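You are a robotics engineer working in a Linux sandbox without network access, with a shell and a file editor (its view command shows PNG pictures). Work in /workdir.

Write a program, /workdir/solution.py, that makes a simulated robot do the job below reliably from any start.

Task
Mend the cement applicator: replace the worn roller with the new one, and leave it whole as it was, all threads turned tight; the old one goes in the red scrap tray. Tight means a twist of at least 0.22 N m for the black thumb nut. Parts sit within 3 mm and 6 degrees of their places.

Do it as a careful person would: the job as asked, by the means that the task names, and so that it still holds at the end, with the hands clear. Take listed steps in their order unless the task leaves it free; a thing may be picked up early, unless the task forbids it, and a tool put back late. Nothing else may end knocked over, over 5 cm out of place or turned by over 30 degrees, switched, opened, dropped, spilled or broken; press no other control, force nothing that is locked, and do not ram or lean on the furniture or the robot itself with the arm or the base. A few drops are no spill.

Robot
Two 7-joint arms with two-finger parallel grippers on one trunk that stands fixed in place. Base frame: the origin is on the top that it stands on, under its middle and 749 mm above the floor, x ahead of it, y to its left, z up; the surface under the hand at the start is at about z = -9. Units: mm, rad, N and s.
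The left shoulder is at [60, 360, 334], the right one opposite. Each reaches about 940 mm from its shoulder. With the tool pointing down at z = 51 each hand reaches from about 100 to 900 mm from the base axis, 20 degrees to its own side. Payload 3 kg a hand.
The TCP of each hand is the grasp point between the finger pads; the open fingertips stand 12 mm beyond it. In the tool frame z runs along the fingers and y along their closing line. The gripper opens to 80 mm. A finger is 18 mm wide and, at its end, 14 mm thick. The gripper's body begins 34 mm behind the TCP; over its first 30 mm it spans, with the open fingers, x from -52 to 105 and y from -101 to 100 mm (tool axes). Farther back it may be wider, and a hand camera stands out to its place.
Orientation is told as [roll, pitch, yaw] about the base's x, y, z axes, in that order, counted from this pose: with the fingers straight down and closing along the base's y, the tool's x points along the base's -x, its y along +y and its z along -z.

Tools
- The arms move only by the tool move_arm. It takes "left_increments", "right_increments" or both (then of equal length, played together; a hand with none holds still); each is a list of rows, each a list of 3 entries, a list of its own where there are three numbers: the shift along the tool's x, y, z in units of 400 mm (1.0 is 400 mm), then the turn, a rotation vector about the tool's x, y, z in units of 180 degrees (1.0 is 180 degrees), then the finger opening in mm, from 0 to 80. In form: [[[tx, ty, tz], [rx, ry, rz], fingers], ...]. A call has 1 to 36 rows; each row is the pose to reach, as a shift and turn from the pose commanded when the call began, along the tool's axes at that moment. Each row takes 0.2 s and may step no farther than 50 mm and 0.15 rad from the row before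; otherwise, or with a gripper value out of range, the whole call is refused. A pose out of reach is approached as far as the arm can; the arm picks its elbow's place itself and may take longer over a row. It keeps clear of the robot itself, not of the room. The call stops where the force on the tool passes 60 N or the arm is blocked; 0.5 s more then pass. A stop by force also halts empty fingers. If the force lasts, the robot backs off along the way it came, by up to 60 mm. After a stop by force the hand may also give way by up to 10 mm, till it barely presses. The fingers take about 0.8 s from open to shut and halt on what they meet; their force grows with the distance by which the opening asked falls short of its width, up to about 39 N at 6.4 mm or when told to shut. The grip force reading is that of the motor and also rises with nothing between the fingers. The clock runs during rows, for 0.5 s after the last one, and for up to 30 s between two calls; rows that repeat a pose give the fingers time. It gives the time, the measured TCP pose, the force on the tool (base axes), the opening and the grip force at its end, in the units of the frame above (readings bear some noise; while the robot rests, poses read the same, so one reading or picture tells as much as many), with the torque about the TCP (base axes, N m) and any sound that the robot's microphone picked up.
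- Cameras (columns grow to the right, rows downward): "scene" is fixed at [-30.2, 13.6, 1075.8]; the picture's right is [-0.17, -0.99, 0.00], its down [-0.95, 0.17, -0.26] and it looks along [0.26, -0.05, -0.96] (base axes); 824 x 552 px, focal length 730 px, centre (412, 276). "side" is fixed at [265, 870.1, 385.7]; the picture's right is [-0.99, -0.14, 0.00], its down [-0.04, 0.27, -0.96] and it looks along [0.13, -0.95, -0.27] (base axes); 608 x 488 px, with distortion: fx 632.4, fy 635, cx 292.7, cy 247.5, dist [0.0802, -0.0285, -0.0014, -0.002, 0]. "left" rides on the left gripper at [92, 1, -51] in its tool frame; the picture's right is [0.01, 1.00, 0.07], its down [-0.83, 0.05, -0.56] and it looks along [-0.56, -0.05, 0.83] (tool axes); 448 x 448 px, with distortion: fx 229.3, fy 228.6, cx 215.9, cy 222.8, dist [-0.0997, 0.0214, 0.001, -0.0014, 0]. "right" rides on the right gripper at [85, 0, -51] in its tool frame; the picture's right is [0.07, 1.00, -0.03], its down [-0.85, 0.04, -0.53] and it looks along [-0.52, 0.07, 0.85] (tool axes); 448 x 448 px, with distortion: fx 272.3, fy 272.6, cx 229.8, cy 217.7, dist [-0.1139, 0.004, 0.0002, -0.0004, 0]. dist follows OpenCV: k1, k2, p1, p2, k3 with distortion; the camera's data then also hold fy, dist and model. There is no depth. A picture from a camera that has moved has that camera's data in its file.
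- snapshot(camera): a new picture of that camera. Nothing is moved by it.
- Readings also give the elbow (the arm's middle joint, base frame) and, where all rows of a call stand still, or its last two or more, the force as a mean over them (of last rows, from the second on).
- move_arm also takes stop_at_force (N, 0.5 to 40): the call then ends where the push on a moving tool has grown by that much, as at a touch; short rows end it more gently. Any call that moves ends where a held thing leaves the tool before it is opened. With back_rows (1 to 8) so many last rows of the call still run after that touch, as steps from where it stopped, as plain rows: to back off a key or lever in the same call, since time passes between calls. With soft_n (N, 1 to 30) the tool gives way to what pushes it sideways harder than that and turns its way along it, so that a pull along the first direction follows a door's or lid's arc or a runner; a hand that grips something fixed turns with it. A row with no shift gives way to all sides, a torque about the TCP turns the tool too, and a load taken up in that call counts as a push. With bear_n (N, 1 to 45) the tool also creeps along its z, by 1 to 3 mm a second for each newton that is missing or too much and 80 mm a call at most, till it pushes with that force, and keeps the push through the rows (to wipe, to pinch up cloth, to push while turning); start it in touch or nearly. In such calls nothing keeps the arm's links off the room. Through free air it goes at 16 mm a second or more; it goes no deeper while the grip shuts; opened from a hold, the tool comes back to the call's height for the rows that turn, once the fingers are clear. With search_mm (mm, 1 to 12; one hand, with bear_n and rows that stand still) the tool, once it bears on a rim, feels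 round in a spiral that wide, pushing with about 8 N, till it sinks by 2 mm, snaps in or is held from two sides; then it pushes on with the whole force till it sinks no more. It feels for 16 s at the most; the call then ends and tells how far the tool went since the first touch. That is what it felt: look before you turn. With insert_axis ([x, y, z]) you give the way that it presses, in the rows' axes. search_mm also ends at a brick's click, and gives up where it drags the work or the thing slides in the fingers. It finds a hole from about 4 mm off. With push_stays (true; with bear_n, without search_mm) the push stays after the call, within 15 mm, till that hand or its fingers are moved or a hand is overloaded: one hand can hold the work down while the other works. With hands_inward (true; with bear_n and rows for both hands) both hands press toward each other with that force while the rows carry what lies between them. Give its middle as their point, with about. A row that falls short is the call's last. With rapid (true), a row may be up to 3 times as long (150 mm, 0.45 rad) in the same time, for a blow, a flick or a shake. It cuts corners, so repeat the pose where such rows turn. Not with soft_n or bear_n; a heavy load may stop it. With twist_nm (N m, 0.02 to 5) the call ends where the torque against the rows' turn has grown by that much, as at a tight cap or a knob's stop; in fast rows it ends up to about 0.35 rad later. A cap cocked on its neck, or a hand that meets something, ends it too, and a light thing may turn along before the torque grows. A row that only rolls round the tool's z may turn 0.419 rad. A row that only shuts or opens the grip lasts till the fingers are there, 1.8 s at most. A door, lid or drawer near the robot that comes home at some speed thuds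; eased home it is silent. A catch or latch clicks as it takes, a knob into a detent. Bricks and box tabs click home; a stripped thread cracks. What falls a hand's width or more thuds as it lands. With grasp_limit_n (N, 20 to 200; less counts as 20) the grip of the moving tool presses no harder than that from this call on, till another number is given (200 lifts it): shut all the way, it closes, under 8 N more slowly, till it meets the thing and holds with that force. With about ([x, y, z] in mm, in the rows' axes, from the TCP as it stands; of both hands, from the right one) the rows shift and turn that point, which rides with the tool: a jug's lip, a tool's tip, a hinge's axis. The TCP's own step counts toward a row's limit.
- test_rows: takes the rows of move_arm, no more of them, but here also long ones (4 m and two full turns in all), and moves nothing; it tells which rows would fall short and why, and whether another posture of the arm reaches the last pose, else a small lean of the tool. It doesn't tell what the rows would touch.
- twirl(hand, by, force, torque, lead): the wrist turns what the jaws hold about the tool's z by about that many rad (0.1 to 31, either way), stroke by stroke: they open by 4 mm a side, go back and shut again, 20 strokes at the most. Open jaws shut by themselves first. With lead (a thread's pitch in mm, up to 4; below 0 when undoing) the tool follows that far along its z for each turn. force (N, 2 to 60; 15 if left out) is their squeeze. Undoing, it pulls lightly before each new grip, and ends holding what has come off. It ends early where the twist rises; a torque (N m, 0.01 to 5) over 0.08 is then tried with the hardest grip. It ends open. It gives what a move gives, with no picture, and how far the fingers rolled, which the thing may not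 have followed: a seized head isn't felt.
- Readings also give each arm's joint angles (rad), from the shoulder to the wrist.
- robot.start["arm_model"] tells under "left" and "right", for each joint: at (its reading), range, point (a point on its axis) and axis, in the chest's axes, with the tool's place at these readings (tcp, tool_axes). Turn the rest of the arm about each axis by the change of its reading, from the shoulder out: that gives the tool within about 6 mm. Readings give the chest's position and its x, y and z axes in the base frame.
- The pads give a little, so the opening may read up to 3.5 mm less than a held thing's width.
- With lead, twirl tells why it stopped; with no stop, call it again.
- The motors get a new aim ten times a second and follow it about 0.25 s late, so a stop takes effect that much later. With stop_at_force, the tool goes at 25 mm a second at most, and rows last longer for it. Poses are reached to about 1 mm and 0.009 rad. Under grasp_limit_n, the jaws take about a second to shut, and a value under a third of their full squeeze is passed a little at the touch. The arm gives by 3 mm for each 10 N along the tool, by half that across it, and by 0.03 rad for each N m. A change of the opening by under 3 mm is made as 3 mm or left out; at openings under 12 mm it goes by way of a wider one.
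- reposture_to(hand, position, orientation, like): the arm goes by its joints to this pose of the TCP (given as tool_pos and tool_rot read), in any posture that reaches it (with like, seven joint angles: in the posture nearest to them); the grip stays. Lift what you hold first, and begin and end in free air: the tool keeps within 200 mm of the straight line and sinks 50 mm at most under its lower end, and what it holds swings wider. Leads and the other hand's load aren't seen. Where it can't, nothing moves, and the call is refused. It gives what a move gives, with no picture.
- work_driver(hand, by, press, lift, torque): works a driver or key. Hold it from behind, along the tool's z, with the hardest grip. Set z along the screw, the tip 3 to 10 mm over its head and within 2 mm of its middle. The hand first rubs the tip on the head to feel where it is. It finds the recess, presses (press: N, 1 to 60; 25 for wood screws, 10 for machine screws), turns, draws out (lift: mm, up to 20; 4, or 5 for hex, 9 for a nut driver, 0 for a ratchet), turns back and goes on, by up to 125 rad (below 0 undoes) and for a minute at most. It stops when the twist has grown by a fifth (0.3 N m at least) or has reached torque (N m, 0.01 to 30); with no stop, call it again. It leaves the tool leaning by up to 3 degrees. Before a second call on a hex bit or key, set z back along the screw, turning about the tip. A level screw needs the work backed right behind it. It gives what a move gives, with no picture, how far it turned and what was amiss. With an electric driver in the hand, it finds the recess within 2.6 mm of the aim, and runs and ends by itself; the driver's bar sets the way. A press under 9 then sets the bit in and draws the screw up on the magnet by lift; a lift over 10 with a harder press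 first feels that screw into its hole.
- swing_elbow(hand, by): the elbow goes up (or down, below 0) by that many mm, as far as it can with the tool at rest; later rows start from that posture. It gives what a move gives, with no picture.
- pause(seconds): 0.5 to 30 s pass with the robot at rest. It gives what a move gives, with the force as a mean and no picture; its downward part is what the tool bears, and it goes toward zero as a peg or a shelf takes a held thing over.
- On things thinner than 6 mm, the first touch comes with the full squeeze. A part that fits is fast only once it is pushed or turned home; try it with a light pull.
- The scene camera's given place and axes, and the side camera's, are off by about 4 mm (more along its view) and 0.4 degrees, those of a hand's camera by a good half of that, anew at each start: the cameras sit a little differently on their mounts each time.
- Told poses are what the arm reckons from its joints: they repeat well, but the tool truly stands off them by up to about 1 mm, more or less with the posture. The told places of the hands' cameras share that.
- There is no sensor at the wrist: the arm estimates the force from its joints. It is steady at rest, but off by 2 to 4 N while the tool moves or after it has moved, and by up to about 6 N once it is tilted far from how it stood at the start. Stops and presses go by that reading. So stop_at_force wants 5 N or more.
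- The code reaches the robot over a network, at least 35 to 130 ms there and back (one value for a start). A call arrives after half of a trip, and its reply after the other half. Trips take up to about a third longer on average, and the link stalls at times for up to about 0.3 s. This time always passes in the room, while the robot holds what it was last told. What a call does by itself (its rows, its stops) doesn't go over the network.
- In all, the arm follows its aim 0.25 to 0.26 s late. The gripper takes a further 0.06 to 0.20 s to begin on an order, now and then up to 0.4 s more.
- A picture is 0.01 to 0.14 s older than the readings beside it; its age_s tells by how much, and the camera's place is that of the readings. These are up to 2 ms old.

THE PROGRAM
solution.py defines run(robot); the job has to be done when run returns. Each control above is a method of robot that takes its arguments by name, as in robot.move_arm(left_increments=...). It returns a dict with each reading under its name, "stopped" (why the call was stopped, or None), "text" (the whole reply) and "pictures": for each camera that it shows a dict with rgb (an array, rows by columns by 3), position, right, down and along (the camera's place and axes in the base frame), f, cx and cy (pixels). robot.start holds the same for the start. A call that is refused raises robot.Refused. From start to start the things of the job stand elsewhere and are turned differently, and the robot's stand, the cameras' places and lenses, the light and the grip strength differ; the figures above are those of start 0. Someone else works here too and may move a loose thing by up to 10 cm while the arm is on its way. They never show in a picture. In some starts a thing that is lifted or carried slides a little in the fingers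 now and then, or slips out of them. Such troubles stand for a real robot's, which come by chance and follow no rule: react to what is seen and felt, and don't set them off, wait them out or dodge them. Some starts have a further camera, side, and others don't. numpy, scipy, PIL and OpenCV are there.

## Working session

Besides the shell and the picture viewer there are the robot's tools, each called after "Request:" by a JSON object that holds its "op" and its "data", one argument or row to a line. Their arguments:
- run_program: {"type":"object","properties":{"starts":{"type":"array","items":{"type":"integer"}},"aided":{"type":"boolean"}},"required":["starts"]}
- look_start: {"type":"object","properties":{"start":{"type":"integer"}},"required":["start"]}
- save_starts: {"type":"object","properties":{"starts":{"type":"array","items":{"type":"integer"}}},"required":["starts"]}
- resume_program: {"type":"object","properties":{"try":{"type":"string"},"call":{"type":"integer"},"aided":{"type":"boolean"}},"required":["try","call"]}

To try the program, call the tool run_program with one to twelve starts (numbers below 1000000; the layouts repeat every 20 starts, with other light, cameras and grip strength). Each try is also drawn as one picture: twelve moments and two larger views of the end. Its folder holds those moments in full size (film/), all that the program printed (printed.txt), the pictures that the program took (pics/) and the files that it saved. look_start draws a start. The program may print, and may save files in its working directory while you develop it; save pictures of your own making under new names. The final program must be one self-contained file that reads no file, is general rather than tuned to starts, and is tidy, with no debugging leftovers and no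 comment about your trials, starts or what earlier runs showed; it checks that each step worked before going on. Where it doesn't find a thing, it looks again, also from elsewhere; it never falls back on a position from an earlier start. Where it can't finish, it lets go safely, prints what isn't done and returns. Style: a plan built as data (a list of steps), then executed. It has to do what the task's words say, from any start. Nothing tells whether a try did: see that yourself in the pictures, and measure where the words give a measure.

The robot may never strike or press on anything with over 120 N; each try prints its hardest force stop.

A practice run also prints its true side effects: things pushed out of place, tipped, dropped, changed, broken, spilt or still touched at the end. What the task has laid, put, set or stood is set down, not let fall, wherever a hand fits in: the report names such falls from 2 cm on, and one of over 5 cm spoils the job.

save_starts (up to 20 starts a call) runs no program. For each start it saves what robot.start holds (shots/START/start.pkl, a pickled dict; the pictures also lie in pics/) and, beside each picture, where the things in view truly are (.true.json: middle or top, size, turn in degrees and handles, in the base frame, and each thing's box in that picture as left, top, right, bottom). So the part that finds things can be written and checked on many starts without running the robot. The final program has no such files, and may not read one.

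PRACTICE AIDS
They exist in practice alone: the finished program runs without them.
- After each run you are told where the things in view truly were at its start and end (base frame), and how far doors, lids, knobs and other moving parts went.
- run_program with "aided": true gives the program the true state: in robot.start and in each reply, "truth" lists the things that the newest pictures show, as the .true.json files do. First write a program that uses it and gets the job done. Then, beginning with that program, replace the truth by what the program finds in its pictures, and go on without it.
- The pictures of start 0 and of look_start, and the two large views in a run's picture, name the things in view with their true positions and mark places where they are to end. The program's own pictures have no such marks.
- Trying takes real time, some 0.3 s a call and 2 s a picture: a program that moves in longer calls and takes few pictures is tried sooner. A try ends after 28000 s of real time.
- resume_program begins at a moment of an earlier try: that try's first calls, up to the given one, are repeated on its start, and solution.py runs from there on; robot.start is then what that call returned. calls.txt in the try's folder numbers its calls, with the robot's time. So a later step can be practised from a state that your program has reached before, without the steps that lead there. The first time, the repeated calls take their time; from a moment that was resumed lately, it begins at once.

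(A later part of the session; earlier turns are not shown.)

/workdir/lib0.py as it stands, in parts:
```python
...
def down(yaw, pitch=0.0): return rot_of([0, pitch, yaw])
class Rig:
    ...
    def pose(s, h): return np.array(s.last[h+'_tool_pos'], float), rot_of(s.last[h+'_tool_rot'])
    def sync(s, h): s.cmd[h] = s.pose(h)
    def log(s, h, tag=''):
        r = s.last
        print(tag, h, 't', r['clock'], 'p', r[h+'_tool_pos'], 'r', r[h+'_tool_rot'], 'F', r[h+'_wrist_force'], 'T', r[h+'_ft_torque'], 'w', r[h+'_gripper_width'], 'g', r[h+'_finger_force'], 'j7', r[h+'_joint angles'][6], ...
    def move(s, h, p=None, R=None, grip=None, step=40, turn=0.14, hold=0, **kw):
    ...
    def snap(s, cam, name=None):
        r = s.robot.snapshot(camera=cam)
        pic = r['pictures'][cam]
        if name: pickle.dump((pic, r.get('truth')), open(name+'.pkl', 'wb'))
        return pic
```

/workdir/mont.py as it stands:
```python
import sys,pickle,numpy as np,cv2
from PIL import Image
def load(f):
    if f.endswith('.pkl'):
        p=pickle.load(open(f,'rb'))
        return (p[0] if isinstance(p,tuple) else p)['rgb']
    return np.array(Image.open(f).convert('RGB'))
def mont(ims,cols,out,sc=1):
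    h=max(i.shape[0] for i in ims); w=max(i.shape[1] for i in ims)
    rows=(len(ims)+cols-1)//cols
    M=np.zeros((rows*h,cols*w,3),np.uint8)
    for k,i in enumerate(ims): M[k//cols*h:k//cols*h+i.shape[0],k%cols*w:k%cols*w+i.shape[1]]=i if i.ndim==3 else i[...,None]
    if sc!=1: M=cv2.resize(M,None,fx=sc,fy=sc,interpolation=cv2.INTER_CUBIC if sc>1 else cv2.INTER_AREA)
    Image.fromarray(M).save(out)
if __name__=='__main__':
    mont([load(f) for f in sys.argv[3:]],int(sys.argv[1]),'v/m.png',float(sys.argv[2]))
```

View /workdir/v/m.png

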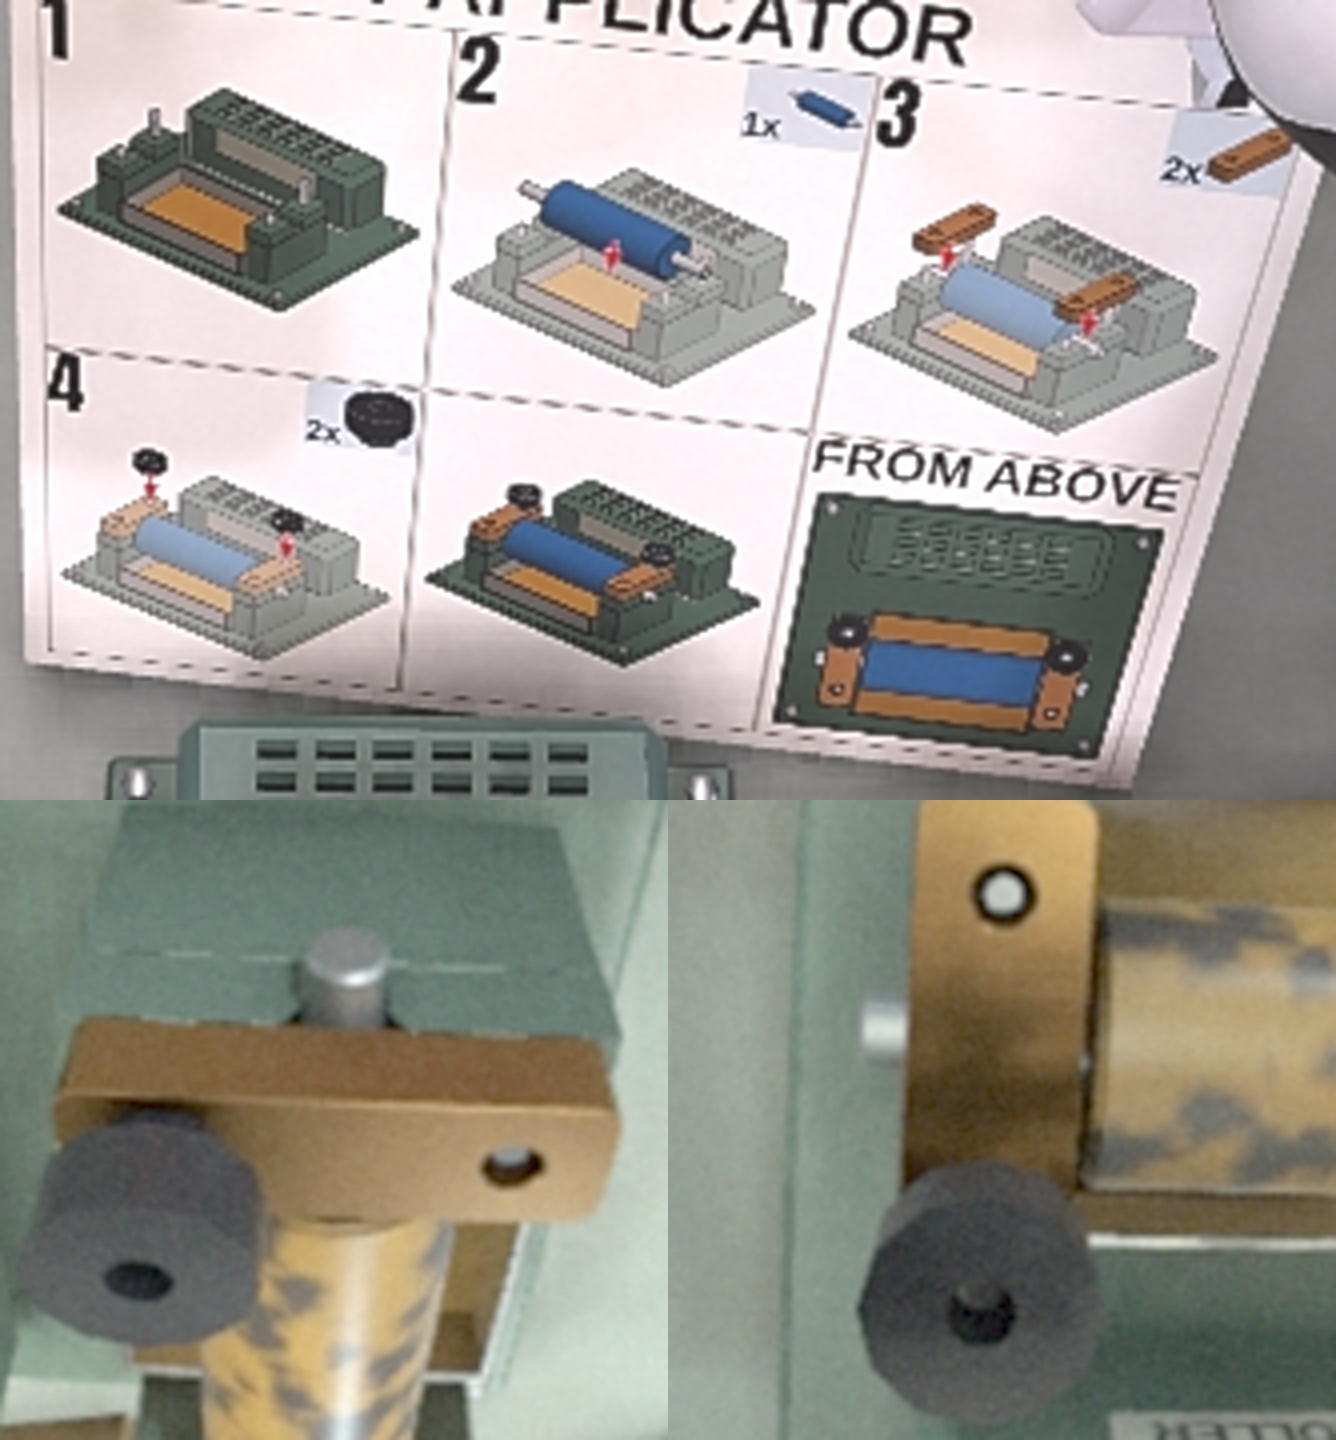

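```bash
cd /workdir; cat >> lib0.py <<'E'
def extra(r):
    return ' | '.join(l for l in r['text'].split('\n') if not l.startswith(('left_', 'right_', 'chest', 'clock')))
def tr(r, name):
    return [(t['centre'], t['yaw'], t['tilt'], t['foot_top_z']) for t in r.get('truth') or [] if name in t['name'] and 'centre' in t]
E
cat lib0.py > solution.py; cat >> solution.py <<'E'
def run(robot):
    g = Rig(robot)
    g.move('right', [400, -350, 330], down(0))
    g.move('left', [360, 91, 330], down(0))
    g.move('left', [360, 91, 120], down(0), grip=45)
    r = g.move('left', [360, 91, 84], down(0), step=10); g.log('left'); print(extra(r))
    g.snap('left', 'a0')
    for k in range(6):
        r = g.last = robot.twirl(hand='left', by=-6.28, force=30, lead=-1.25); g.sync('left'); g.log('left'); print(extra(r))
        s = robot.snapshot(camera='left'); print(tr(s, 'nut'))
        if r['left_gripper_width'] < 32: break
E
```

```text
(no output)
```

Request:
{"op": "run_program", "data": {
  "starts": [0],
  "aided": true
}}

```text
start 0: the program ran to its end; ended at 213 s after 17 calls; force stops 0; side effects: the hand isn't clear of applicator worn; picture: runs/003_start0/film.png
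truly, at the start (base frame, mm): new roller middle [234.0, 221.0, 12.0], turned 39.0 degrees; bearing cap middle [336.0, 91.0, 62.0], turned -91.0 degrees; bearing cap middle [334.0, -58.0, 62.0], turned -91.0 degrees; black thumb nut middle [360.0, 91.0, 78.0], turned -91.0 degrees; black thumb nut middle [358.0, -58.0, 78.0], turned -91.0 degrees; worn roller middle [335.0, 17.0, 48.0], turned -91.0 degrees; applicator scrap top [329.0, -276.0, -5.0], turned -87.0 degrees; applicator leaflet middle [606.0, 49.0, 113.0], turned -91.0 degrees; sealed thinner tin middle [661.0, -460.0, 57.0], turned -8.0 degrees; roller rest middle [389.0, 248.0, 7.0], turned -74.0 degrees; red scrap tray middle [329.0, -276.0, 10.0], turned -87.0 degrees
truly, at the end (base frame, mm): new roller middle [234.0, 221.0, 12.0], turned 39.0 degrees; bearing cap middle [336.0, 91.0, 62.0], turned -91.0 degrees; bearing cap middle [334.0, -58.0, 62.0], turned -91.0 degrees; black thumb nut middle [360.0, 91.0, 86.0], turned -95.0 degrees; black thumb nut middle [358.0, -58.0, 78.0], turned -91.0 degrees; worn roller middle [335.0, 17.0, 48.0], turned -91.0 degrees; applicator scrap top [329.0, -276.0, -5.0], turned -87.0 degrees; roller rest middle [389.0, 248.0, 7.0], turned -74.0 degrees; applicator leaflet middle [606.0, 49.0, 113.0], turned -91.0 degrees; red scrap tray middle [329.0, -276.0, 10.0], turned -87.0 degrees; waist insert middle [73.0, -159.0, -2.0], turned -73.0 degrees; sealed thinner tin middle [661.0, -460.0, 57.0], turned -8.0 degrees
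 left t 7.1 p [360.1, 90.7, 84.3] r [0.001, -0.002, 0.0] F [-0.2, 0.8, 1.8] T [-0.07, -0.06, 0.06] w 45.0 g 0.0 j7 0.885 stop None
left joints allow a turn about the tool's z of: [5.236, -1.222]
 left t 40.7 p [360.3, 90.5, 85.1] r [-0.001, 0.004, 0.004] F [0.2, -0.2, 0.5] T [0.13, 0.01, 0.08] w 45.0 g 0.1 j7 0.84 stop None
fingers rolled: -6.283 | strokes: 3
[([360.0, 91.0, 80.0], -91.0, 0, [70.0, 89.0]), ([358.0, -58.0, 78.0], -91.0, 0, [69.0, 88.0])]
 left t 74.8 p [359.8, 90.8, 85.9] r [-0.012, 0.002, 0.005] F [0.2, -1.2, -1.0] T [0.16, -0.04, 0.03] w 45.0 g 0.0 j7 0.808 stop None
fingers rolled: -6.283 | strokes: 3
[([360.0, 91.0, 81.0], -92.0, 0, [71.0, 90.0]), ([358.0, -58.0, 78.0], -91.0, 0, [69.0, 88.0])]
 left t 108.9 p [360.2, 90.5, 86.7] r [-0.01, -0.002, 0.007] F [0.4, 0.8, -0.2] T [-0.11, -0.03, -0.05] w 45.0 g 0.1 j7 0.803 stop None
fingers rolled: -6.283 | strokes: 3
[([360.0, 91.0, 82.0], -92.0, 0, [73.0, 92.0]), ([358.0, -58.0, 78.0], -91.0, 0, [69.0, 88.0])]
 left t 142.9 p [359.8, 90.5, 87.7] r [0.009, -0.016, 0.019] F [0.1, 0.0, -1.5] T [0.06, 0.05, 0.12] w 45.4 g 0.1 j7 0.873 stop None
fingers rolled: -6.283 | strokes: 3
[([360.0, 91.0, 83.0], -92.0, 0, [74.0, 93.0]), ([358.0, -58.0, 78.0], -91.0, 0, [69.0, 88.0])]
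 left t 177.7 p [359.8, 90.5, 89.0] r [0.015, -0.014, 0.019] F [0.1, 1.5, -0.3] T [-0.24, -0.12, -0.15] w 46.1 g 0.0 j7 0.878 stop None
fingers rolled: -6.283 | strokes: 3
[([360.0, 91.0, 85.0], -93.0, 0, [75.0, 94.0]), ([358.0, -58.0, 78.0], -91.0, 0, [69.0, 88.0])]
 left t 212.6 p [360.6, 90.8, 89.6] r [0.009, -0.009, 0.021] F [0.3, 1.7, -1.4] T [-0.13, -0.1, -0.1] w 45.4 g 0.0 j7 0.857 stop None
fingers rolled: -6.283 | strokes: 3
[([360.0, 91.0, 86.0], -95.0, 0, [76.0, 95.0]), ([358.0, -58.0, 78.0], -91.0, 0, [69.0, 88.0])]
```

```bash
cd /workdir; cat runs/003_start0/calls.txt | tail -4 | cut -c1-200; cat lib0.py > solution.py; cat >> solution.py <<'E'
def run(robot):
    g = Rig(robot)
    r = g.move('left', [360, 91, 91.5], down(0), grip=45, step=10)
    for k in range(3):
        r = g.last = robot.twirl(hand='left', by=-25, force=30, lead=-1.25); g.sync('left'); g.log('left'); print(extra(r), [k for k in r if not k.startswith(('left_','right_'))])
        s = robot.snapshot(camera='left'); print(tr(s, 'nut'))
        if r['left_gripper_width'] < 32: break
    g.grip['left']=0
    g.snap('left','a0')
    p,R=g.pose('left')
    r=g.move('left', p+[0,0,30], R, step=5); g.log('left'); print(extra(r))
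    g.snap('left','a1')
    s = robot.snapshot(camera='left'); print(tr(s, 'nut'))
E
```

```text
14 177.7 s twirl
15 177.8 s snapshot
16 212.6 s twirl
17 212.6 s snapshot
```

Request:
{"op": "resume_program", "data": {
  "try": "003_start0",
  "call": 17,
  "aided": true
}}

```text
start 0: the program ran to its end; ended at 248 s after 7 calls; force stops 0; side effects: applicator nut is still touched; picture: runs/004_start0/film.png
truly, at the start (base frame, mm): new roller middle [234.0, 221.0, 12.0], turned 39.0 degrees; bearing cap middle [336.0, 91.0, 62.0], turned -91.0 degrees; bearing cap middle [334.0, -58.0, 62.0], turned -91.0 degrees; black thumb nut middle [360.0, 91.0, 78.0], turned -91.0 degrees; black thumb nut middle [358.0, -58.0, 78.0], turned -91.0 degrees; worn roller middle [335.0, 17.0, 48.0], turned -91.0 degrees; applicator scrap top [329.0, -276.0, -5.0], turned -87.0 degrees; applicator leaflet middle [606.0, 49.0, 113.0], turned -91.0 degrees; sealed thinner tin middle [661.0, -460.0, 57.0], turned -8.0 degrees; roller rest middle [389.0, 248.0, 7.0], turned -74.0 degrees; red scrap tray middle [329.0, -276.0, 10.0], turned -87.0 degrees
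truly, at the end (base frame, mm): new roller middle [234.0, 221.0, 12.0], turned 39.0 degrees; bearing cap middle [336.0, 91.0, 62.0], turned -91.0 degrees; bearing cap middle [334.0, -58.0, 62.0], turned -91.0 degrees; black thumb nut middle [360.0, 91.0, 122.0], turned -36.0 degrees; black thumb nut middle [358.0, -58.0, 78.0], turned -91.0 degrees; worn roller middle [335.0, 17.0, 48.0], turned -91.0 degrees; applicator scrap top [329.0, -276.0, -5.0], turned -87.0 degrees; roller rest middle [389.0, 248.0, 7.0], turned -74.0 degrees; applicator leaflet middle [606.0, 49.0, 113.0], turned -91.0 degrees; red scrap tray middle [329.0, -276.0, 10.0], turned -87.0 degrees; sealed thinner tin middle [661.0, -460.0, 57.0], turned -8.0 degrees; waist insert middle [73.0, -159.0, -2.0], turned -73.0 degrees
 left t 245.9 p [360.0, 90.7, 97.5] r [-0.004, -0.002, 1.044] F [0.0, 0.6, -1.1] T [-0.08, -0.03, 0.07] w 29.2 g 26.5 j7 1.81 stop it has come off its thread and is still held
fingers rolled: -7.33 | strokes: 3 | stopped: it has come off its thread and is still held ['stopped', 'text', 'clock', 'chest position', 'chest axes', 'fingers rolled', 'strokes', 'truth', 'pictures']
[([360.0, 91.0, 92.0], -36.0, 0, [83.0, 102.0]), ([358.0, -58.0, 78.0], -91.0, 0, [69.0, 88.0])]
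 left t 247.9 p [359.6, 91.0, 127.9] r [-0.004, -0.002, 1.042] F [0.1, 0.0, -0.9] T [-0.03, -0.07, -0.08] w 28.8 g 38.8 j7 1.778 stop None
left joints allow a turn about the tool's z of: [5.411, -0.175]
[([360.0, 91.0, 122.0], -36.0, 0, [113.0, 132.0]), ([358.0, -58.0, 78.0], -91.0, 0, [69.0, 88.0])]
```

```bash
cd /workdir; cat runs/004_start0/calls.txt | tail -2 | cut -c1-200; cat lib0.py > solution.py; cat >> solution.py <<'E'
def run(robot):
    g = Rig(robot)
    def T():
        s = robot.snapshot(camera='left'); print(tr(s, 'nut')[0])
    R=down(1.04)
    r = g.move('left', [360, 91, 105], R, step=10); g.log('left')
    r = g.move('left', [360, 91, 85], R, step=1, stop_at_force=5); g.log('left'); print(extra(r)); T()
    r = g.move('left', hold=3, bear_n=6, search_mm=3); g.log('left'); print(extra(r)); T()
    for k in range(3):
        r = g.last = robot.twirl(hand='left', by=31, force=30, lead=1.25, torque=0.33); g.sync('left'); g.log('left'); print(extra(r)); T()
        if r['stopped']: break
    g.grip['left']=45
    p,R=g.pose('left')
    r=g.move('left', None, down(0.5)); g.log('left')
    r=g.move('left', grip=0, hold=3); g.log('left')
    for k in range(8):
        r=g.move('left', None, down(0.5-0.02*(k+1)), hold=2); g.log('left')
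    T()
E
```

```text
23 248.0 s snapshot
24 248.1 s snapshot
```

Request:
{"op": "resume_program", "data": {
  "try": "004_start0",
  "call": 24,
  "aided": true
}}

```text
start 0: the program ran to its end; ended at 440 s after 22 calls; force stops 0; side effects: applicator nut is still touched; picture: runs/005_start0/film.png
truly, at the start (base frame, mm): new roller middle [234.0, 221.0, 12.0], turned 39.0 degrees; bearing cap middle [336.0, 91.0, 62.0], turned -91.0 degrees; bearing cap middle [334.0, -58.0, 62.0], turned -91.0 degrees; black thumb nut middle [360.0, 91.0, 78.0], turned -91.0 degrees; black thumb nut middle [358.0, -58.0, 78.0], turned -91.0 degrees; worn roller middle [335.0, 17.0, 48.0], turned -91.0 degrees; applicator scrap top [329.0, -276.0, -5.0], turned -87.0 degrees; applicator leaflet middle [606.0, 49.0, 113.0], turned -91.0 degrees; sealed thinner tin middle [661.0, -460.0, 57.0], turned -8.0 degrees; roller rest middle [389.0, 248.0, 7.0], turned -74.0 degrees; red scrap tray middle [329.0, -276.0, 10.0], turned -87.0 degrees
truly, at the end (base frame, mm): new roller middle [234.0, 221.0, 12.0], turned 39.0 degrees; bearing cap middle [336.0, 91.0, 62.0], turned -91.0 degrees; bearing cap middle [334.0, -58.0, 62.0], turned -91.0 degrees; black thumb nut middle [360.0, 91.0, 78.0], turned 42.0 degrees; black thumb nut middle [358.0, -58.0, 78.0], turned -91.0 degrees; worn roller middle [335.0, 17.0, 48.0], turned -91.0 degrees; applicator scrap top [329.0, -276.0, -5.0], turned -87.0 degrees; roller rest middle [389.0, 248.0, 7.0], turned -74.0 degrees; applicator leaflet middle [606.0, 49.0, 113.0], turned -91.0 degrees; red scrap tray middle [329.0, -276.0, 10.0], turned -87.0 degrees; waist insert middle [73.0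, -159.0, -2.0], turned -73.0 degrees; sealed thinner tin middle [661.0, -460.0, 57.0], turned -8.0 degrees
anded pose is now the measured one
left joints allow a turn about the tool's z of: [6.283, -0.349] | the left tool went since the first touch: [0.0, 0.0, 0.0] | stopped in row 4 (left hand): it sank and bears again, or is held from two sides; the commanded pose is now the measured one
([360.0, 91.0, 87.0], -37.0, 0, [77.0, 96.0])
 left t 323.2 p [360.4, 91.0, 87.8] r [0.007, 0.007, 1.892] F [-0.1, 0.2, -1.4] T [0.09, 0.04, 0.12] w 45.0 g 0.1 j7 -3.232 stop None
fingers rolled: 21.118 | strokes: 7
([360.0, 91.0, 83.0], -170.0, 0, [73.0, 92.0])
 left t 386.2 p [360.0, 91.0, 84.6] r [0.005, 0.004, 1.538] F [0.5, 0.3, -1.5] T [0.13, 0.11, -0.1] w 44.3 g 0.0 j7 -3.437 stop None
fingers rolled: 16.057 | strokes: 6
([360.0, 91.0, 79.0], -16.0, 0, [70.0, 89.0])
 left t 423.2 p [359.7, 90.8, 84.3] r [-0.001, -0.005, -2.818] F [0.3, 0.9, -1.2] T [0.03, 0.04, 0.07] w 44.3 g 0.0 j7 -1.775 stop the twist at the wrist rose to the torque asked for
fingers rolled: 5.236 | strokes: 4 | stopped: the twist at the wrist rose to the torque asked for
([360.0, 91.0, 78.0], 43.0, 0, [69.0, 88.0])
 left t 427.9 p [358.2, 89.5, 83.9] r [-0.002, -0.009, 0.976] F [-1.1, 0.3, -1.0] T [-0.04, -0.26, 0.16] w 44.3 g 0.0 j7 -3.644 stop None
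 left t 429.7 p [359.1, 89.6, 84.2] r [0.0, -0.009, 0.979] F [3.4, -3.1, -1.1] T [0.28, 0.02, 0.22] w 28.1 g 38.5 j7 -3.641 stop None
 left t 430.9 p [359.0, 89.5, 84.3] r [0.0, -0.01, 0.981] F [4.4, 1.3, -1.3] T [-0.34, -0.61, 0.26] w 28.1 g 38.8 j7 -3.639 stop None
 left t 432.1 p [359.0, 89.5, 84.2] r [-0.004, -0.016, 0.983] F [4.8, 0.7, -1.3] T [0.18, 0.2, 0.36] w 28.1 g 39.3 j7 -3.634 stop None
 left t 433.6 p [359.0, 89.5, 84.2] r [-0.009, -0.019, 0.976] F [0.3, 5.7, -0.9] T [-0.22, -0.26, 0.38] w 28.1 g 38.9 j7 -3.637 stop None
 left t 434.7 p [359.0, 89.4, 84.3] r [-0.01, -0.016, 0.974] F [0.7, 5.8, -2.3] T [-0.21, -0.28, 0.42] w 28.1 g 39.0 j7 -3.637 stop None
 left t 435.9 p [358.9, 89.4, 84.3] r [-0.015, -0.028, 0.976] F [-4.9, 7.8, -0.4] T [0.25, 0.23, 0.26] w 28.1 g 38.4 j7 -3.632 stop None
 left t 437.1 p [358.9, 89.4, 84.3] r [-0.017, -0.026, 0.97] F [-5.2, 9.0, -0.2] T [0.14, 0.2, 0.31] w 28.1 g 39.2 j7 -3.634 stop None
 left t 438.2 p [358.9, 89.4, 84.4] r [-0.018, -0.024, 0.967] F [-10.7, 9.2, -4.4] T [-0.24, -0.28, 0.31] w 28.1 g 39.2 j7 -3.637 stop None
 left t 439.4 p [358.9, 89.3, 84.4] r [-0.022, -0.037, 0.965] F [-7.1, 10.3, -4.1] T [0.1, 0.19, 0.63] w 28.1 g 39.4 j7 -3.634 stop None
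([360.0, 91.0, 78.0], 42.0, 0, [69.0, 88.0])
```

```bash
cd /workdir; head -5 runs/005_start0/printed.txt | cut -c1-330; cat lib0.py > solution.py; cat >> solution.py <<'E'
def run(robot):
    g = Rig(robot); L='left'
    def T(n,name=None):
        s = robot.snapshot(camera='left'); print(tr(s, n))
        if name: pickle.dump((s['pictures']['left'], s['left_tool_pos'], s['left_tool_rot']), open(name+'.pkl','wb'))
    g.move(L,[360,91,140],down(0)); T('nut','a0')
    g.move(L,[500,330,140]); g.move(L,[500,330,25])
    r=g.move(L,[500,330,0],step=1.5,stop_at_force=5); g.log(L); print(extra(r))
    g.move(L,grip=50); g.move(L,[500,330,60]); T('nut','a1')
    g.move(L,[500,330,140]); g.move(L,[365,90.7,140],down(-0.012),grip=38); g.move(L,[365,90.7,100]); T('cap','a2')
    r=g.move(L,[365,90.7,69],step=3,stop_at_force=6); g.log(L); T('cap','a3')
    g.move(L,grip=0); g.log(L); T('cap','a4')
    g.move(L,[365,90.7,80],step=3); g.log(L); T('cap')
    g.move(L,[365,90.7,110],step=3); g.log(L); T('cap','a5')
    g.move(L,[365,90.7,140]); g.move(L,[500,400,140]); T('cap','a6'); g.move(L,[500,400,25])
    r=g.move(L,[500,400,-5],step=1.5,stop_at_force=5); g.log(L); 
    g.move(L,grip=50); g.move(L,[500,400,60]); T('cap','a7')
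    g.move(L,[500,400,140]); g.move(L,[365,90.7,140]); g.move(L,[365,90.7,110]); T('cap','a8')
    g.move(L,[336,91,110],down(-1.57),grip=80); T('cap','a9')
E
```

```text
 left t 249.2 p [359.9, 90.7, 105.3] r [-0.004, -0.002, 1.044] F [-1.0, 1.7, -0.9] T [-0.11, -0.18, 0.12] w 28.8 g 38.5 j7 1.801 stop None
 left t 252.7 p [359.9, 90.6, 92.3] r [-0.004, -0.002, 1.042] F [-0.2, 0.8, -0.8] T [-0.07, 0.16, 0.06] w 28.8 g 38.6 j7 1.817 stop stopped in row 15 (left hand): the force on the tool changed by as much as was asked; the commanded pose now lies on the row's line, as far along as the tool got
left joints allow a turn about the tool's z of: [6.283, -0.349] | stopped in row 15 (left hand): the force on the tool changed by as much as was asked; the commanded pose now lies on the row's line, as far along as the tool got
([360.0, 91.0, 87.0], -37.0, 0, [77.0, 96.0])
 left t 256.6 p [359.9, 90.6, 92.3] r [-0.004, 0.0, 1.044] F [0.1, -0.1, -0.7] T [-0.05, 0.14, 0.12] w 28.8 g 38.5 j7 1.813 stop stopped in row 4 (left hand): it sank and bears again, or is held from two sides; the commanded pose is now the measured one
```

Request:
{"op": "resume_program", "data": {
  "try": "004_start0",
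  "call": 24,
  "aided": true
}}

```text
start 0: the program crashed; ended at 250 s after 2 calls; force stops 0; side effects: applicator nut is still touched; picture: runs/006_start0/film.png
truly, at the start (base frame, mm): new roller middle [234.0, 221.0, 12.0], turned 39.0 degrees; bearing cap middle [336.0, 91.0, 62.0], turned -91.0 degrees; bearing cap middle [334.0, -58.0, 62.0], turned -91.0 degrees; black thumb nut middle [360.0, 91.0, 78.0], turned -91.0 degrees; black thumb nut middle [358.0, -58.0, 78.0], turned -91.0 degrees; worn roller middle [335.0, 17.0, 48.0], turned -91.0 degrees; applicator scrap top [329.0, -276.0, -5.0], turned -87.0 degrees; applicator leaflet middle [606.0, 49.0, 113.0], turned -91.0 degrees; sealed thinner tin middle [661.0, -460.0, 57.0], turned -8.0 degrees; roller rest middle [389.0, 248.0, 7.0], turned -74.0 degrees; red scrap tray middle [329.0, -276.0, 10.0], turned -87.0 degrees
truly, at the end (base frame, mm): new roller middle [234.0, 221.0, 12.0], turned 39.0 degrees; bearing cap middle [336.0, 91.0, 62.0], turned -91.0 degrees; bearing cap middle [334.0, -58.0, 62.0], turned -91.0 degrees; black thumb nut middle [360.0, 91.0, 135.0], turned -96.0 degrees; black thumb nut middle [358.0, -58.0, 78.0], turned -91.0 degrees; worn roller middle [335.0, 17.0, 48.0], turned -91.0 degrees; applicator scrap top [329.0, -276.0, -5.0], turned -87.0 degrees; roller rest middle [389.0, 248.0, 7.0], turned -74.0 degrees; applicator leaflet middle [606.0, 49.0, 113.0], turned -91.0 degrees; red scrap tray middle [329.0, -276.0, 10.0], turned -87.0 degrees; sealed thinner tin middle [661.0, -460.0, 57.0], turned -8.0 degrees; waist insert middle [73.0, -159.0, -2.0], turned -73.0 degrees
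[([360.0, 91.0, 135.0], -96.0, 0, [125.0, 144.0]), ([358.0, -58.0, 78.0], -91.0, 0, [69.0, 88.0])]
Traceback (most recent call last):
  File "solution.py", line 50, in run
    g.move(L,[360,91,140],down(0)); T('nut','a0')
                                    ~^^^^^^^^^^^^
  File "solution.py", line 49, in T
    if name: pickle.dump((s['pictures']['left'], s['left_tool_pos'], s['left_tool_rot']), open(name+'.pkl','wb'))
                                                 ~^^^^^^^^^^^^^^^^^
KeyError: 'left_tool_pos'
```

```bash
cd /workdir; python3 mont.py 3 1 runs/006_start0/a[0-57-9].pkl
```

```text
Traceback (most recent call last):
  File "/workdir/mont.py", line 16, in <module>
    mont([load(f) for f in sys.argv[3:]],int(sys.argv[1]),'v/m.png',float(sys.argv[2]))
          ~~~~^^^
  File "/workdir/mont.py", line 5, in load
    p=pickle.load(open(f,'rb'))
                  ~~~~^^^^^^^^
FileNotFoundError: [Errno 2] No such file or directory: 'runs/006_start0/a[0-57-9].pkl'
```

View /workdir/v/m.png

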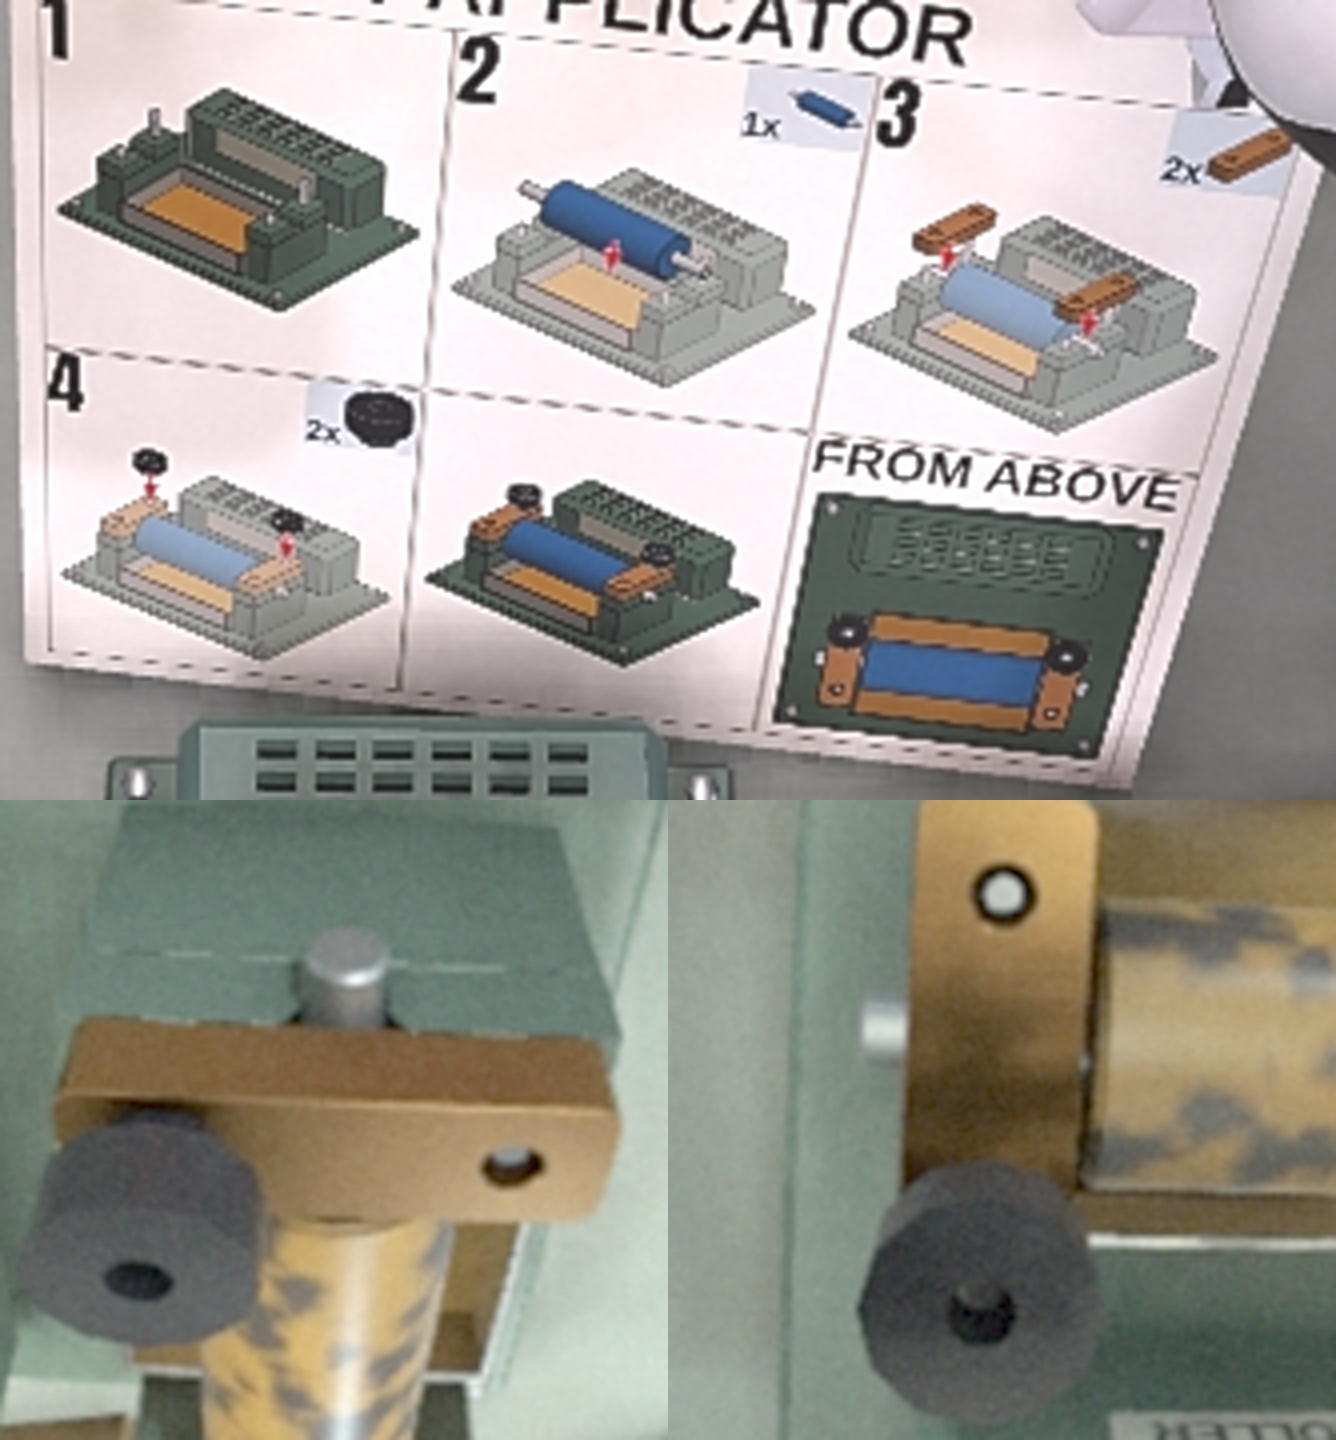

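```bash
cd /workdir; sed -i "s/s\['left_tool_pos'\], s\['left_tool_rot'\]/g.last['left_tool_pos'], g.last['left_tool_rot']/" solution.py
```

```text
(no output)
```

Request:
{"op": "resume_program", "data": {
  "try": "004_start0",
  "call": 24,
  "aided": true
}}

```text
start 0: the program ran to its end; ended at 290 s after 34 calls; force stops 0; side effects: none; picture: runs/007_start0/film.png
truly, at the start (base frame, mm): new roller middle [234.0, 221.0, 12.0], turned 39.0 degrees; bearing cap middle [336.0, 91.0, 62.0], turned -91.0 degrees; bearing cap middle [334.0, -58.0, 62.0], turned -91.0 degrees; black thumb nut middle [360.0, 91.0, 78.0], turned -91.0 degrees; black thumb nut middle [358.0, -58.0, 78.0], turned -91.0 degrees; worn roller middle [335.0, 17.0, 48.0], turned -91.0 degrees; applicator scrap top [329.0, -276.0, -5.0], turned -87.0 degrees; applicator leaflet middle [606.0, 49.0, 113.0], turned -91.0 degrees; sealed thinner tin middle [661.0, -460.0, 57.0], turned -8.0 degrees; roller rest middle [389.0, 248.0, 7.0], turned -74.0 degrees; red scrap tray middle [329.0, -276.0, 10.0], turned -87.0 degrees
truly, at the end (base frame, mm): new roller middle [234.0, 221.0, 12.0], turned 39.0 degrees; bearing cap middle [470.0, 401.0, -2.0], turned -90.0 degrees; bearing cap middle [334.0, -58.0, 62.0], turned -91.0 degrees; black thumb nut middle [499.0, 330.0, 0.0], turned -96.0 degrees; black thumb nut middle [358.0, -58.0, 78.0], turned -91.0 degrees; worn roller middle [334.0, 17.0, 48.0], turned -91.0 degrees; applicator scrap top [329.0, -276.0, -5.0], turned -87.0 degrees; roller rest middle [389.0, 248.0, 7.0], turned -74.0 degrees; applicator leaflet middle [606.0, 49.0, 113.0], turned -91.0 degrees; red scrap tray middle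 [329.0, -276.0, 10.0], turned -87.0 degrees; waist insert middle [73.0, -159.0, -2.0], turned -73.0 degrees; sealed thinner tin middle [661.0, -460.0, 57.0], turned -8.0 degrees
[([360.0, 91.0, 135.0], -96.0, 0, [125.0, 144.0]), ([358.0, -58.0, 78.0], -91.0, 0, [69.0, 88.0])]
 left t 257.4 p [500.2, 329.5, 5.4] r [-0.002, 0.0, 0.004] F [-1.0, 1.2, -0.7] T [-0.04, -0.25, -0.02] w 28.8 g 38.5 j7 -0.082 stop stopped in row 16 (left hand): the force on the tool changed by as much as was asked; the commanded pose now lies on the row's line, as far along as the tool got
left joints allow a turn about the tool's z of: [4.538, -2.793] | stopped in row 16 (left hand): the force on the tool changed by as much as was asked; the commanded pose now lies on the row's line, as far along as the tool got
[([499.0, 330.0, 0.0], -96.0, 0, [-9.0, 9.0]), ([358.0, -58.0, 78.0], -91.0, 0, [69.0, 88.0])]
[([336.0, 91.0, 62.0], -91.0, 0, [55.0, 69.0]), ([334.0, -58.0, 62.0], -91.0, 0, [55.0, 69.0])]
 left t 266.2 p [364.4, 91.2, 68.6] r [-0.002, -0.002, -0.01] F [1.2, 0.6, -1.1] T [-0.15, -0.04, 0.12] w 37.8 g 0.0 j7 0.782 stop None
[([336.0, 91.0, 62.0], -91.0, 0, [55.0, 69.0]), ([334.0, -58.0, 62.0], -91.0, 0, [55.0, 69.0])]
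 left t 267.7 p [364.1, 91.2, 69.1] r [-0.004, -0.003, -0.011] F [2.2, 0.4, 0.8] T [-0.16, -0.12, 0.09] w 23.8 g 39.5 j7 0.785 stop None
[([336.0, 92.0, 62.0], -90.0, 0, [55.0, 69.0]), ([334.0, -58.0, 62.0], -91.0, 0, [55.0, 69.0])]
 left t 269.2 p [364.0, 90.9, 78.9] r [-0.002, -0.003, -0.011] F [1.3, -0.2, -2.6] T [-0.03, -0.05, 0.01] w 23.8 g 39.2 j7 0.771 stop None
[([335.0, 91.0, 72.0], -90.0, 0, [65.0, 79.0]), ([334.0, -58.0, 62.0], -91.0, 0, [55.0, 69.0])]
 left t 271.8 p [364.0, 91.3, 109.1] r [-0.002, -0.003, -0.011] F [-0.2, 1.0, -1.7] T [0.02, -0.14, -0.01] w 23.8 g 38.8 j7 0.733 stop None
[([335.0, 92.0, 102.0], -90.0, 0, [95.0, 109.0]), ([334.0, -58.0, 62.0], -91.0, 0, [55.0, 69.0])]
[([471.0, 401.0, 133.0], -90.0, 0, [126.0, 140.0]), ([334.0, -58.0, 62.0], -91.0, 0, [55.0, 69.0])]
 left t 280.5 p [499.9, 400.4, 4.4] r [0.002, -0.002, -0.014] F [-0.4, 0.9, -0.2] T [-0.23, -0.23, 0.11] w 23.8 g 39.1 j7 -0.33 stop stopped in row 16 (left hand): the force on the tool changed by as much as was asked; the commanded pose now lies on the row's line, as far along as the tool got
[([470.0, 401.0, -2.0], -90.0, 0, [-9.0, 5.0]), ([334.0, -58.0, 62.0], -91.0, 0, [55.0, 69.0])]
[([470.0, 401.0, -2.0], -90.0, 0, [-9.0, 5.0]), ([334.0, -58.0, 62.0], -91.0, 0, [55.0, 69.0])]
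[([470.0, 401.0, -2.0], -90.0, 0, [-9.0, 5.0]), ([334.0, -58.0, 62.0], -91.0, 0, [55.0, 69.0])]
```

```bash
cd /workdir; rm v/m.png; python3 mont.py 3 1 runs/007_start0/a[0-57-9].pkl
```

```text
(no output)
```

View /workdir/v/m.png

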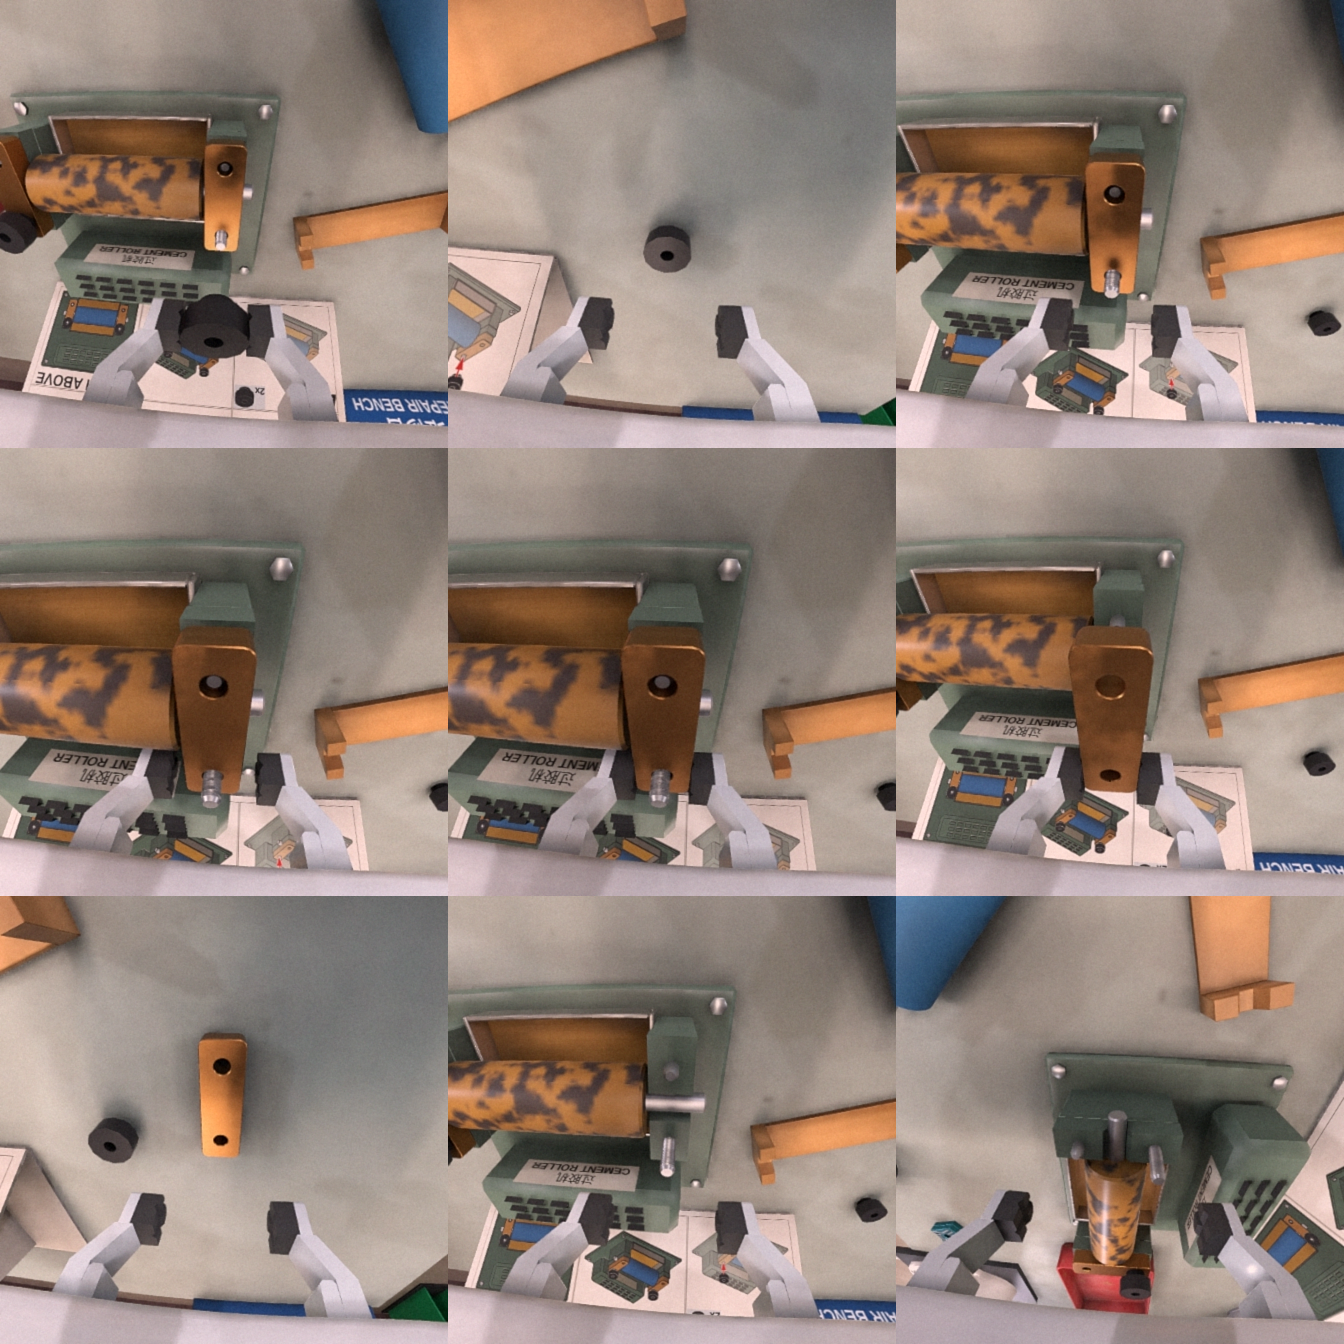

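```bash
cd /workdir; grep twirl runs/005_start0/calls.txt | tail -1; cat lib0.py > solution.py; cat >> solution.py <<'E'
def run(robot):
    g = Rig(robot); L='left'
    y=0.4
    g.move(L,[360.1,90.8,84],down(-1.2),grip=45)
    g.move(L,[360.1,90.8,84],down(y))
    g.move(L,grip=0,hold=2)
    for k in range(22):
        y-=0.03 if k<10 else 0.1
        r=g.move(L,None,down(y),hold=2)
        print(round(y,2), r['left_tool_rot'][2], r['left_ft_torque'][2], r['left_wrist_force'], r['left_gripper_width'], tr(robot.snapshot(camera='left'),'nut')[0][1], extra(r)[65:])
E
```

```text
34 423.2 s twirl
```

Request:
{"op": "resume_program", "data": {
  "try": "005_start0",
  "call": 34,
  "aided": true
}}

```text
start 0: the program ran to its end; ended at 458 s after 47 calls; force stops 0; side effects: applicator nut is still touched; picture: runs/008_start0/film.png
truly, at the start (base frame, mm): new roller middle [234.0, 221.0, 12.0], turned 39.0 degrees; bearing cap middle [336.0, 91.0, 62.0], turned -91.0 degrees; bearing cap middle [334.0, -58.0, 62.0], turned -91.0 degrees; black thumb nut middle [360.0, 91.0, 78.0], turned -91.0 degrees; black thumb nut middle [358.0, -58.0, 78.0], turned -91.0 degrees; worn roller middle [335.0, 17.0, 48.0], turned -91.0 degrees; applicator scrap top [329.0, -276.0, -5.0], turned -87.0 degrees; applicator leaflet middle [606.0, 49.0, 113.0], turned -91.0 degrees; sealed thinner tin middle [661.0, -460.0, 57.0], turned -8.0 degrees; roller rest middle [389.0, 248.0, 7.0], turned -74.0 degrees; red scrap tray middle [329.0, -276.0, 10.0], turned -87.0 degrees
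truly, at the end (base frame, mm): new roller middle [234.0, 221.0, 12.0], turned 39.0 degrees; bearing cap middle [336.0, 91.0, 62.0], turned -91.0 degrees; bearing cap middle [334.0, -58.0, 62.0], turned -91.0 degrees; black thumb nut middle [360.0, 91.0, 78.0], turned 29.0 degrees; black thumb nut middle [358.0, -58.0, 78.0], turned -91.0 degrees; worn roller middle [335.0, 17.0, 48.0], turned -91.0 degrees; applicator scrap top [329.0, -276.0, -5.0], turned -87.0 degrees; roller rest middle [389.0, 248.0, 7.0], turned -74.0 degrees; applicator leaflet middle [606.0, 49.0, 113.0], turned -91.0 degrees; red scrap tray middle [329.0, -276.0, 10.0], turned -87.0 degrees; waist insert middle [73.0, -159.0, -2.0], turned -73.0 degrees; sealed thinner tin middle [661.0, -460.0, 57.0], turned -8.0 degrees
0.37 0.373 0.23 [0.4, 0.2, 0.0] 27.0 43.0 
0.34 0.352 0.44 [-0.2, -0.1, 0.8] 27.0 42.0 
0.31 0.324 0.55 [1.0, -1.1, -0.8] 27.0 41.0 
0.28 0.295 0.51 [2.6, -0.2, -0.4] 27.0 40.0 
0.25 0.26 0.48 [-0.8, 0.2, -0.9] 27.0 39.0 
0.22 0.236 0.31 [0.0, -0.4, -1.1] 27.0 38.0 
0.19 0.206 0.43 [1.9, -0.3, 0.2] 27.0 36.0 
0.16 0.178 0.57 [2.6, -2.0, -1.2] 27.4 35.0 
0.13 0.147 0.53 [2.3, -0.6, -0.9] 27.4 34.0 
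0.1 0.117 0.69 [-0.9, -1.3, -1.4] 27.4 34.0 
-0.0 0.016 0.62 [2.4, -0.1, 0.5] 28.1 33.0 
-0.1 -0.089 0.47 [2.7, 0.5, -0.2] 28.8 33.0 
-0.2 -0.192 0.21 [-0.1, 1.3, 0.0] 28.8 33.0 
-0.3 -0.298 0.05 [1.1, -0.2, 0.4] 28.8 33.0 
-0.4 -0.403 0.14 [0.8, 1.1, -0.9] 28.4 33.0 
-0.5 -0.505 -0.01 [-0.1, 2.1, 1.4] 27.7 33.0 
-0.6 -0.595 0.21 [-1.7, 0.7, 0.0] 27.0 33.0 
-0.7 -0.682 0.5 [-0.7, -0.8, -0.9] 27.0 30.0 
-0.8 -0.786 0.64 [-0.5, 0.1, -1.5] 28.1 30.0 
-0.9 -0.888 0.44 [-0.2, 0.8, 0.0] 28.4 30.0 
-1.0 -0.995 0.29 [0.2, 1.7, -1.7] 28.8 29.0 
-1.1 -1.096 0.14 [-1.3, 0.7, 0.9] 28.8 29.0
```

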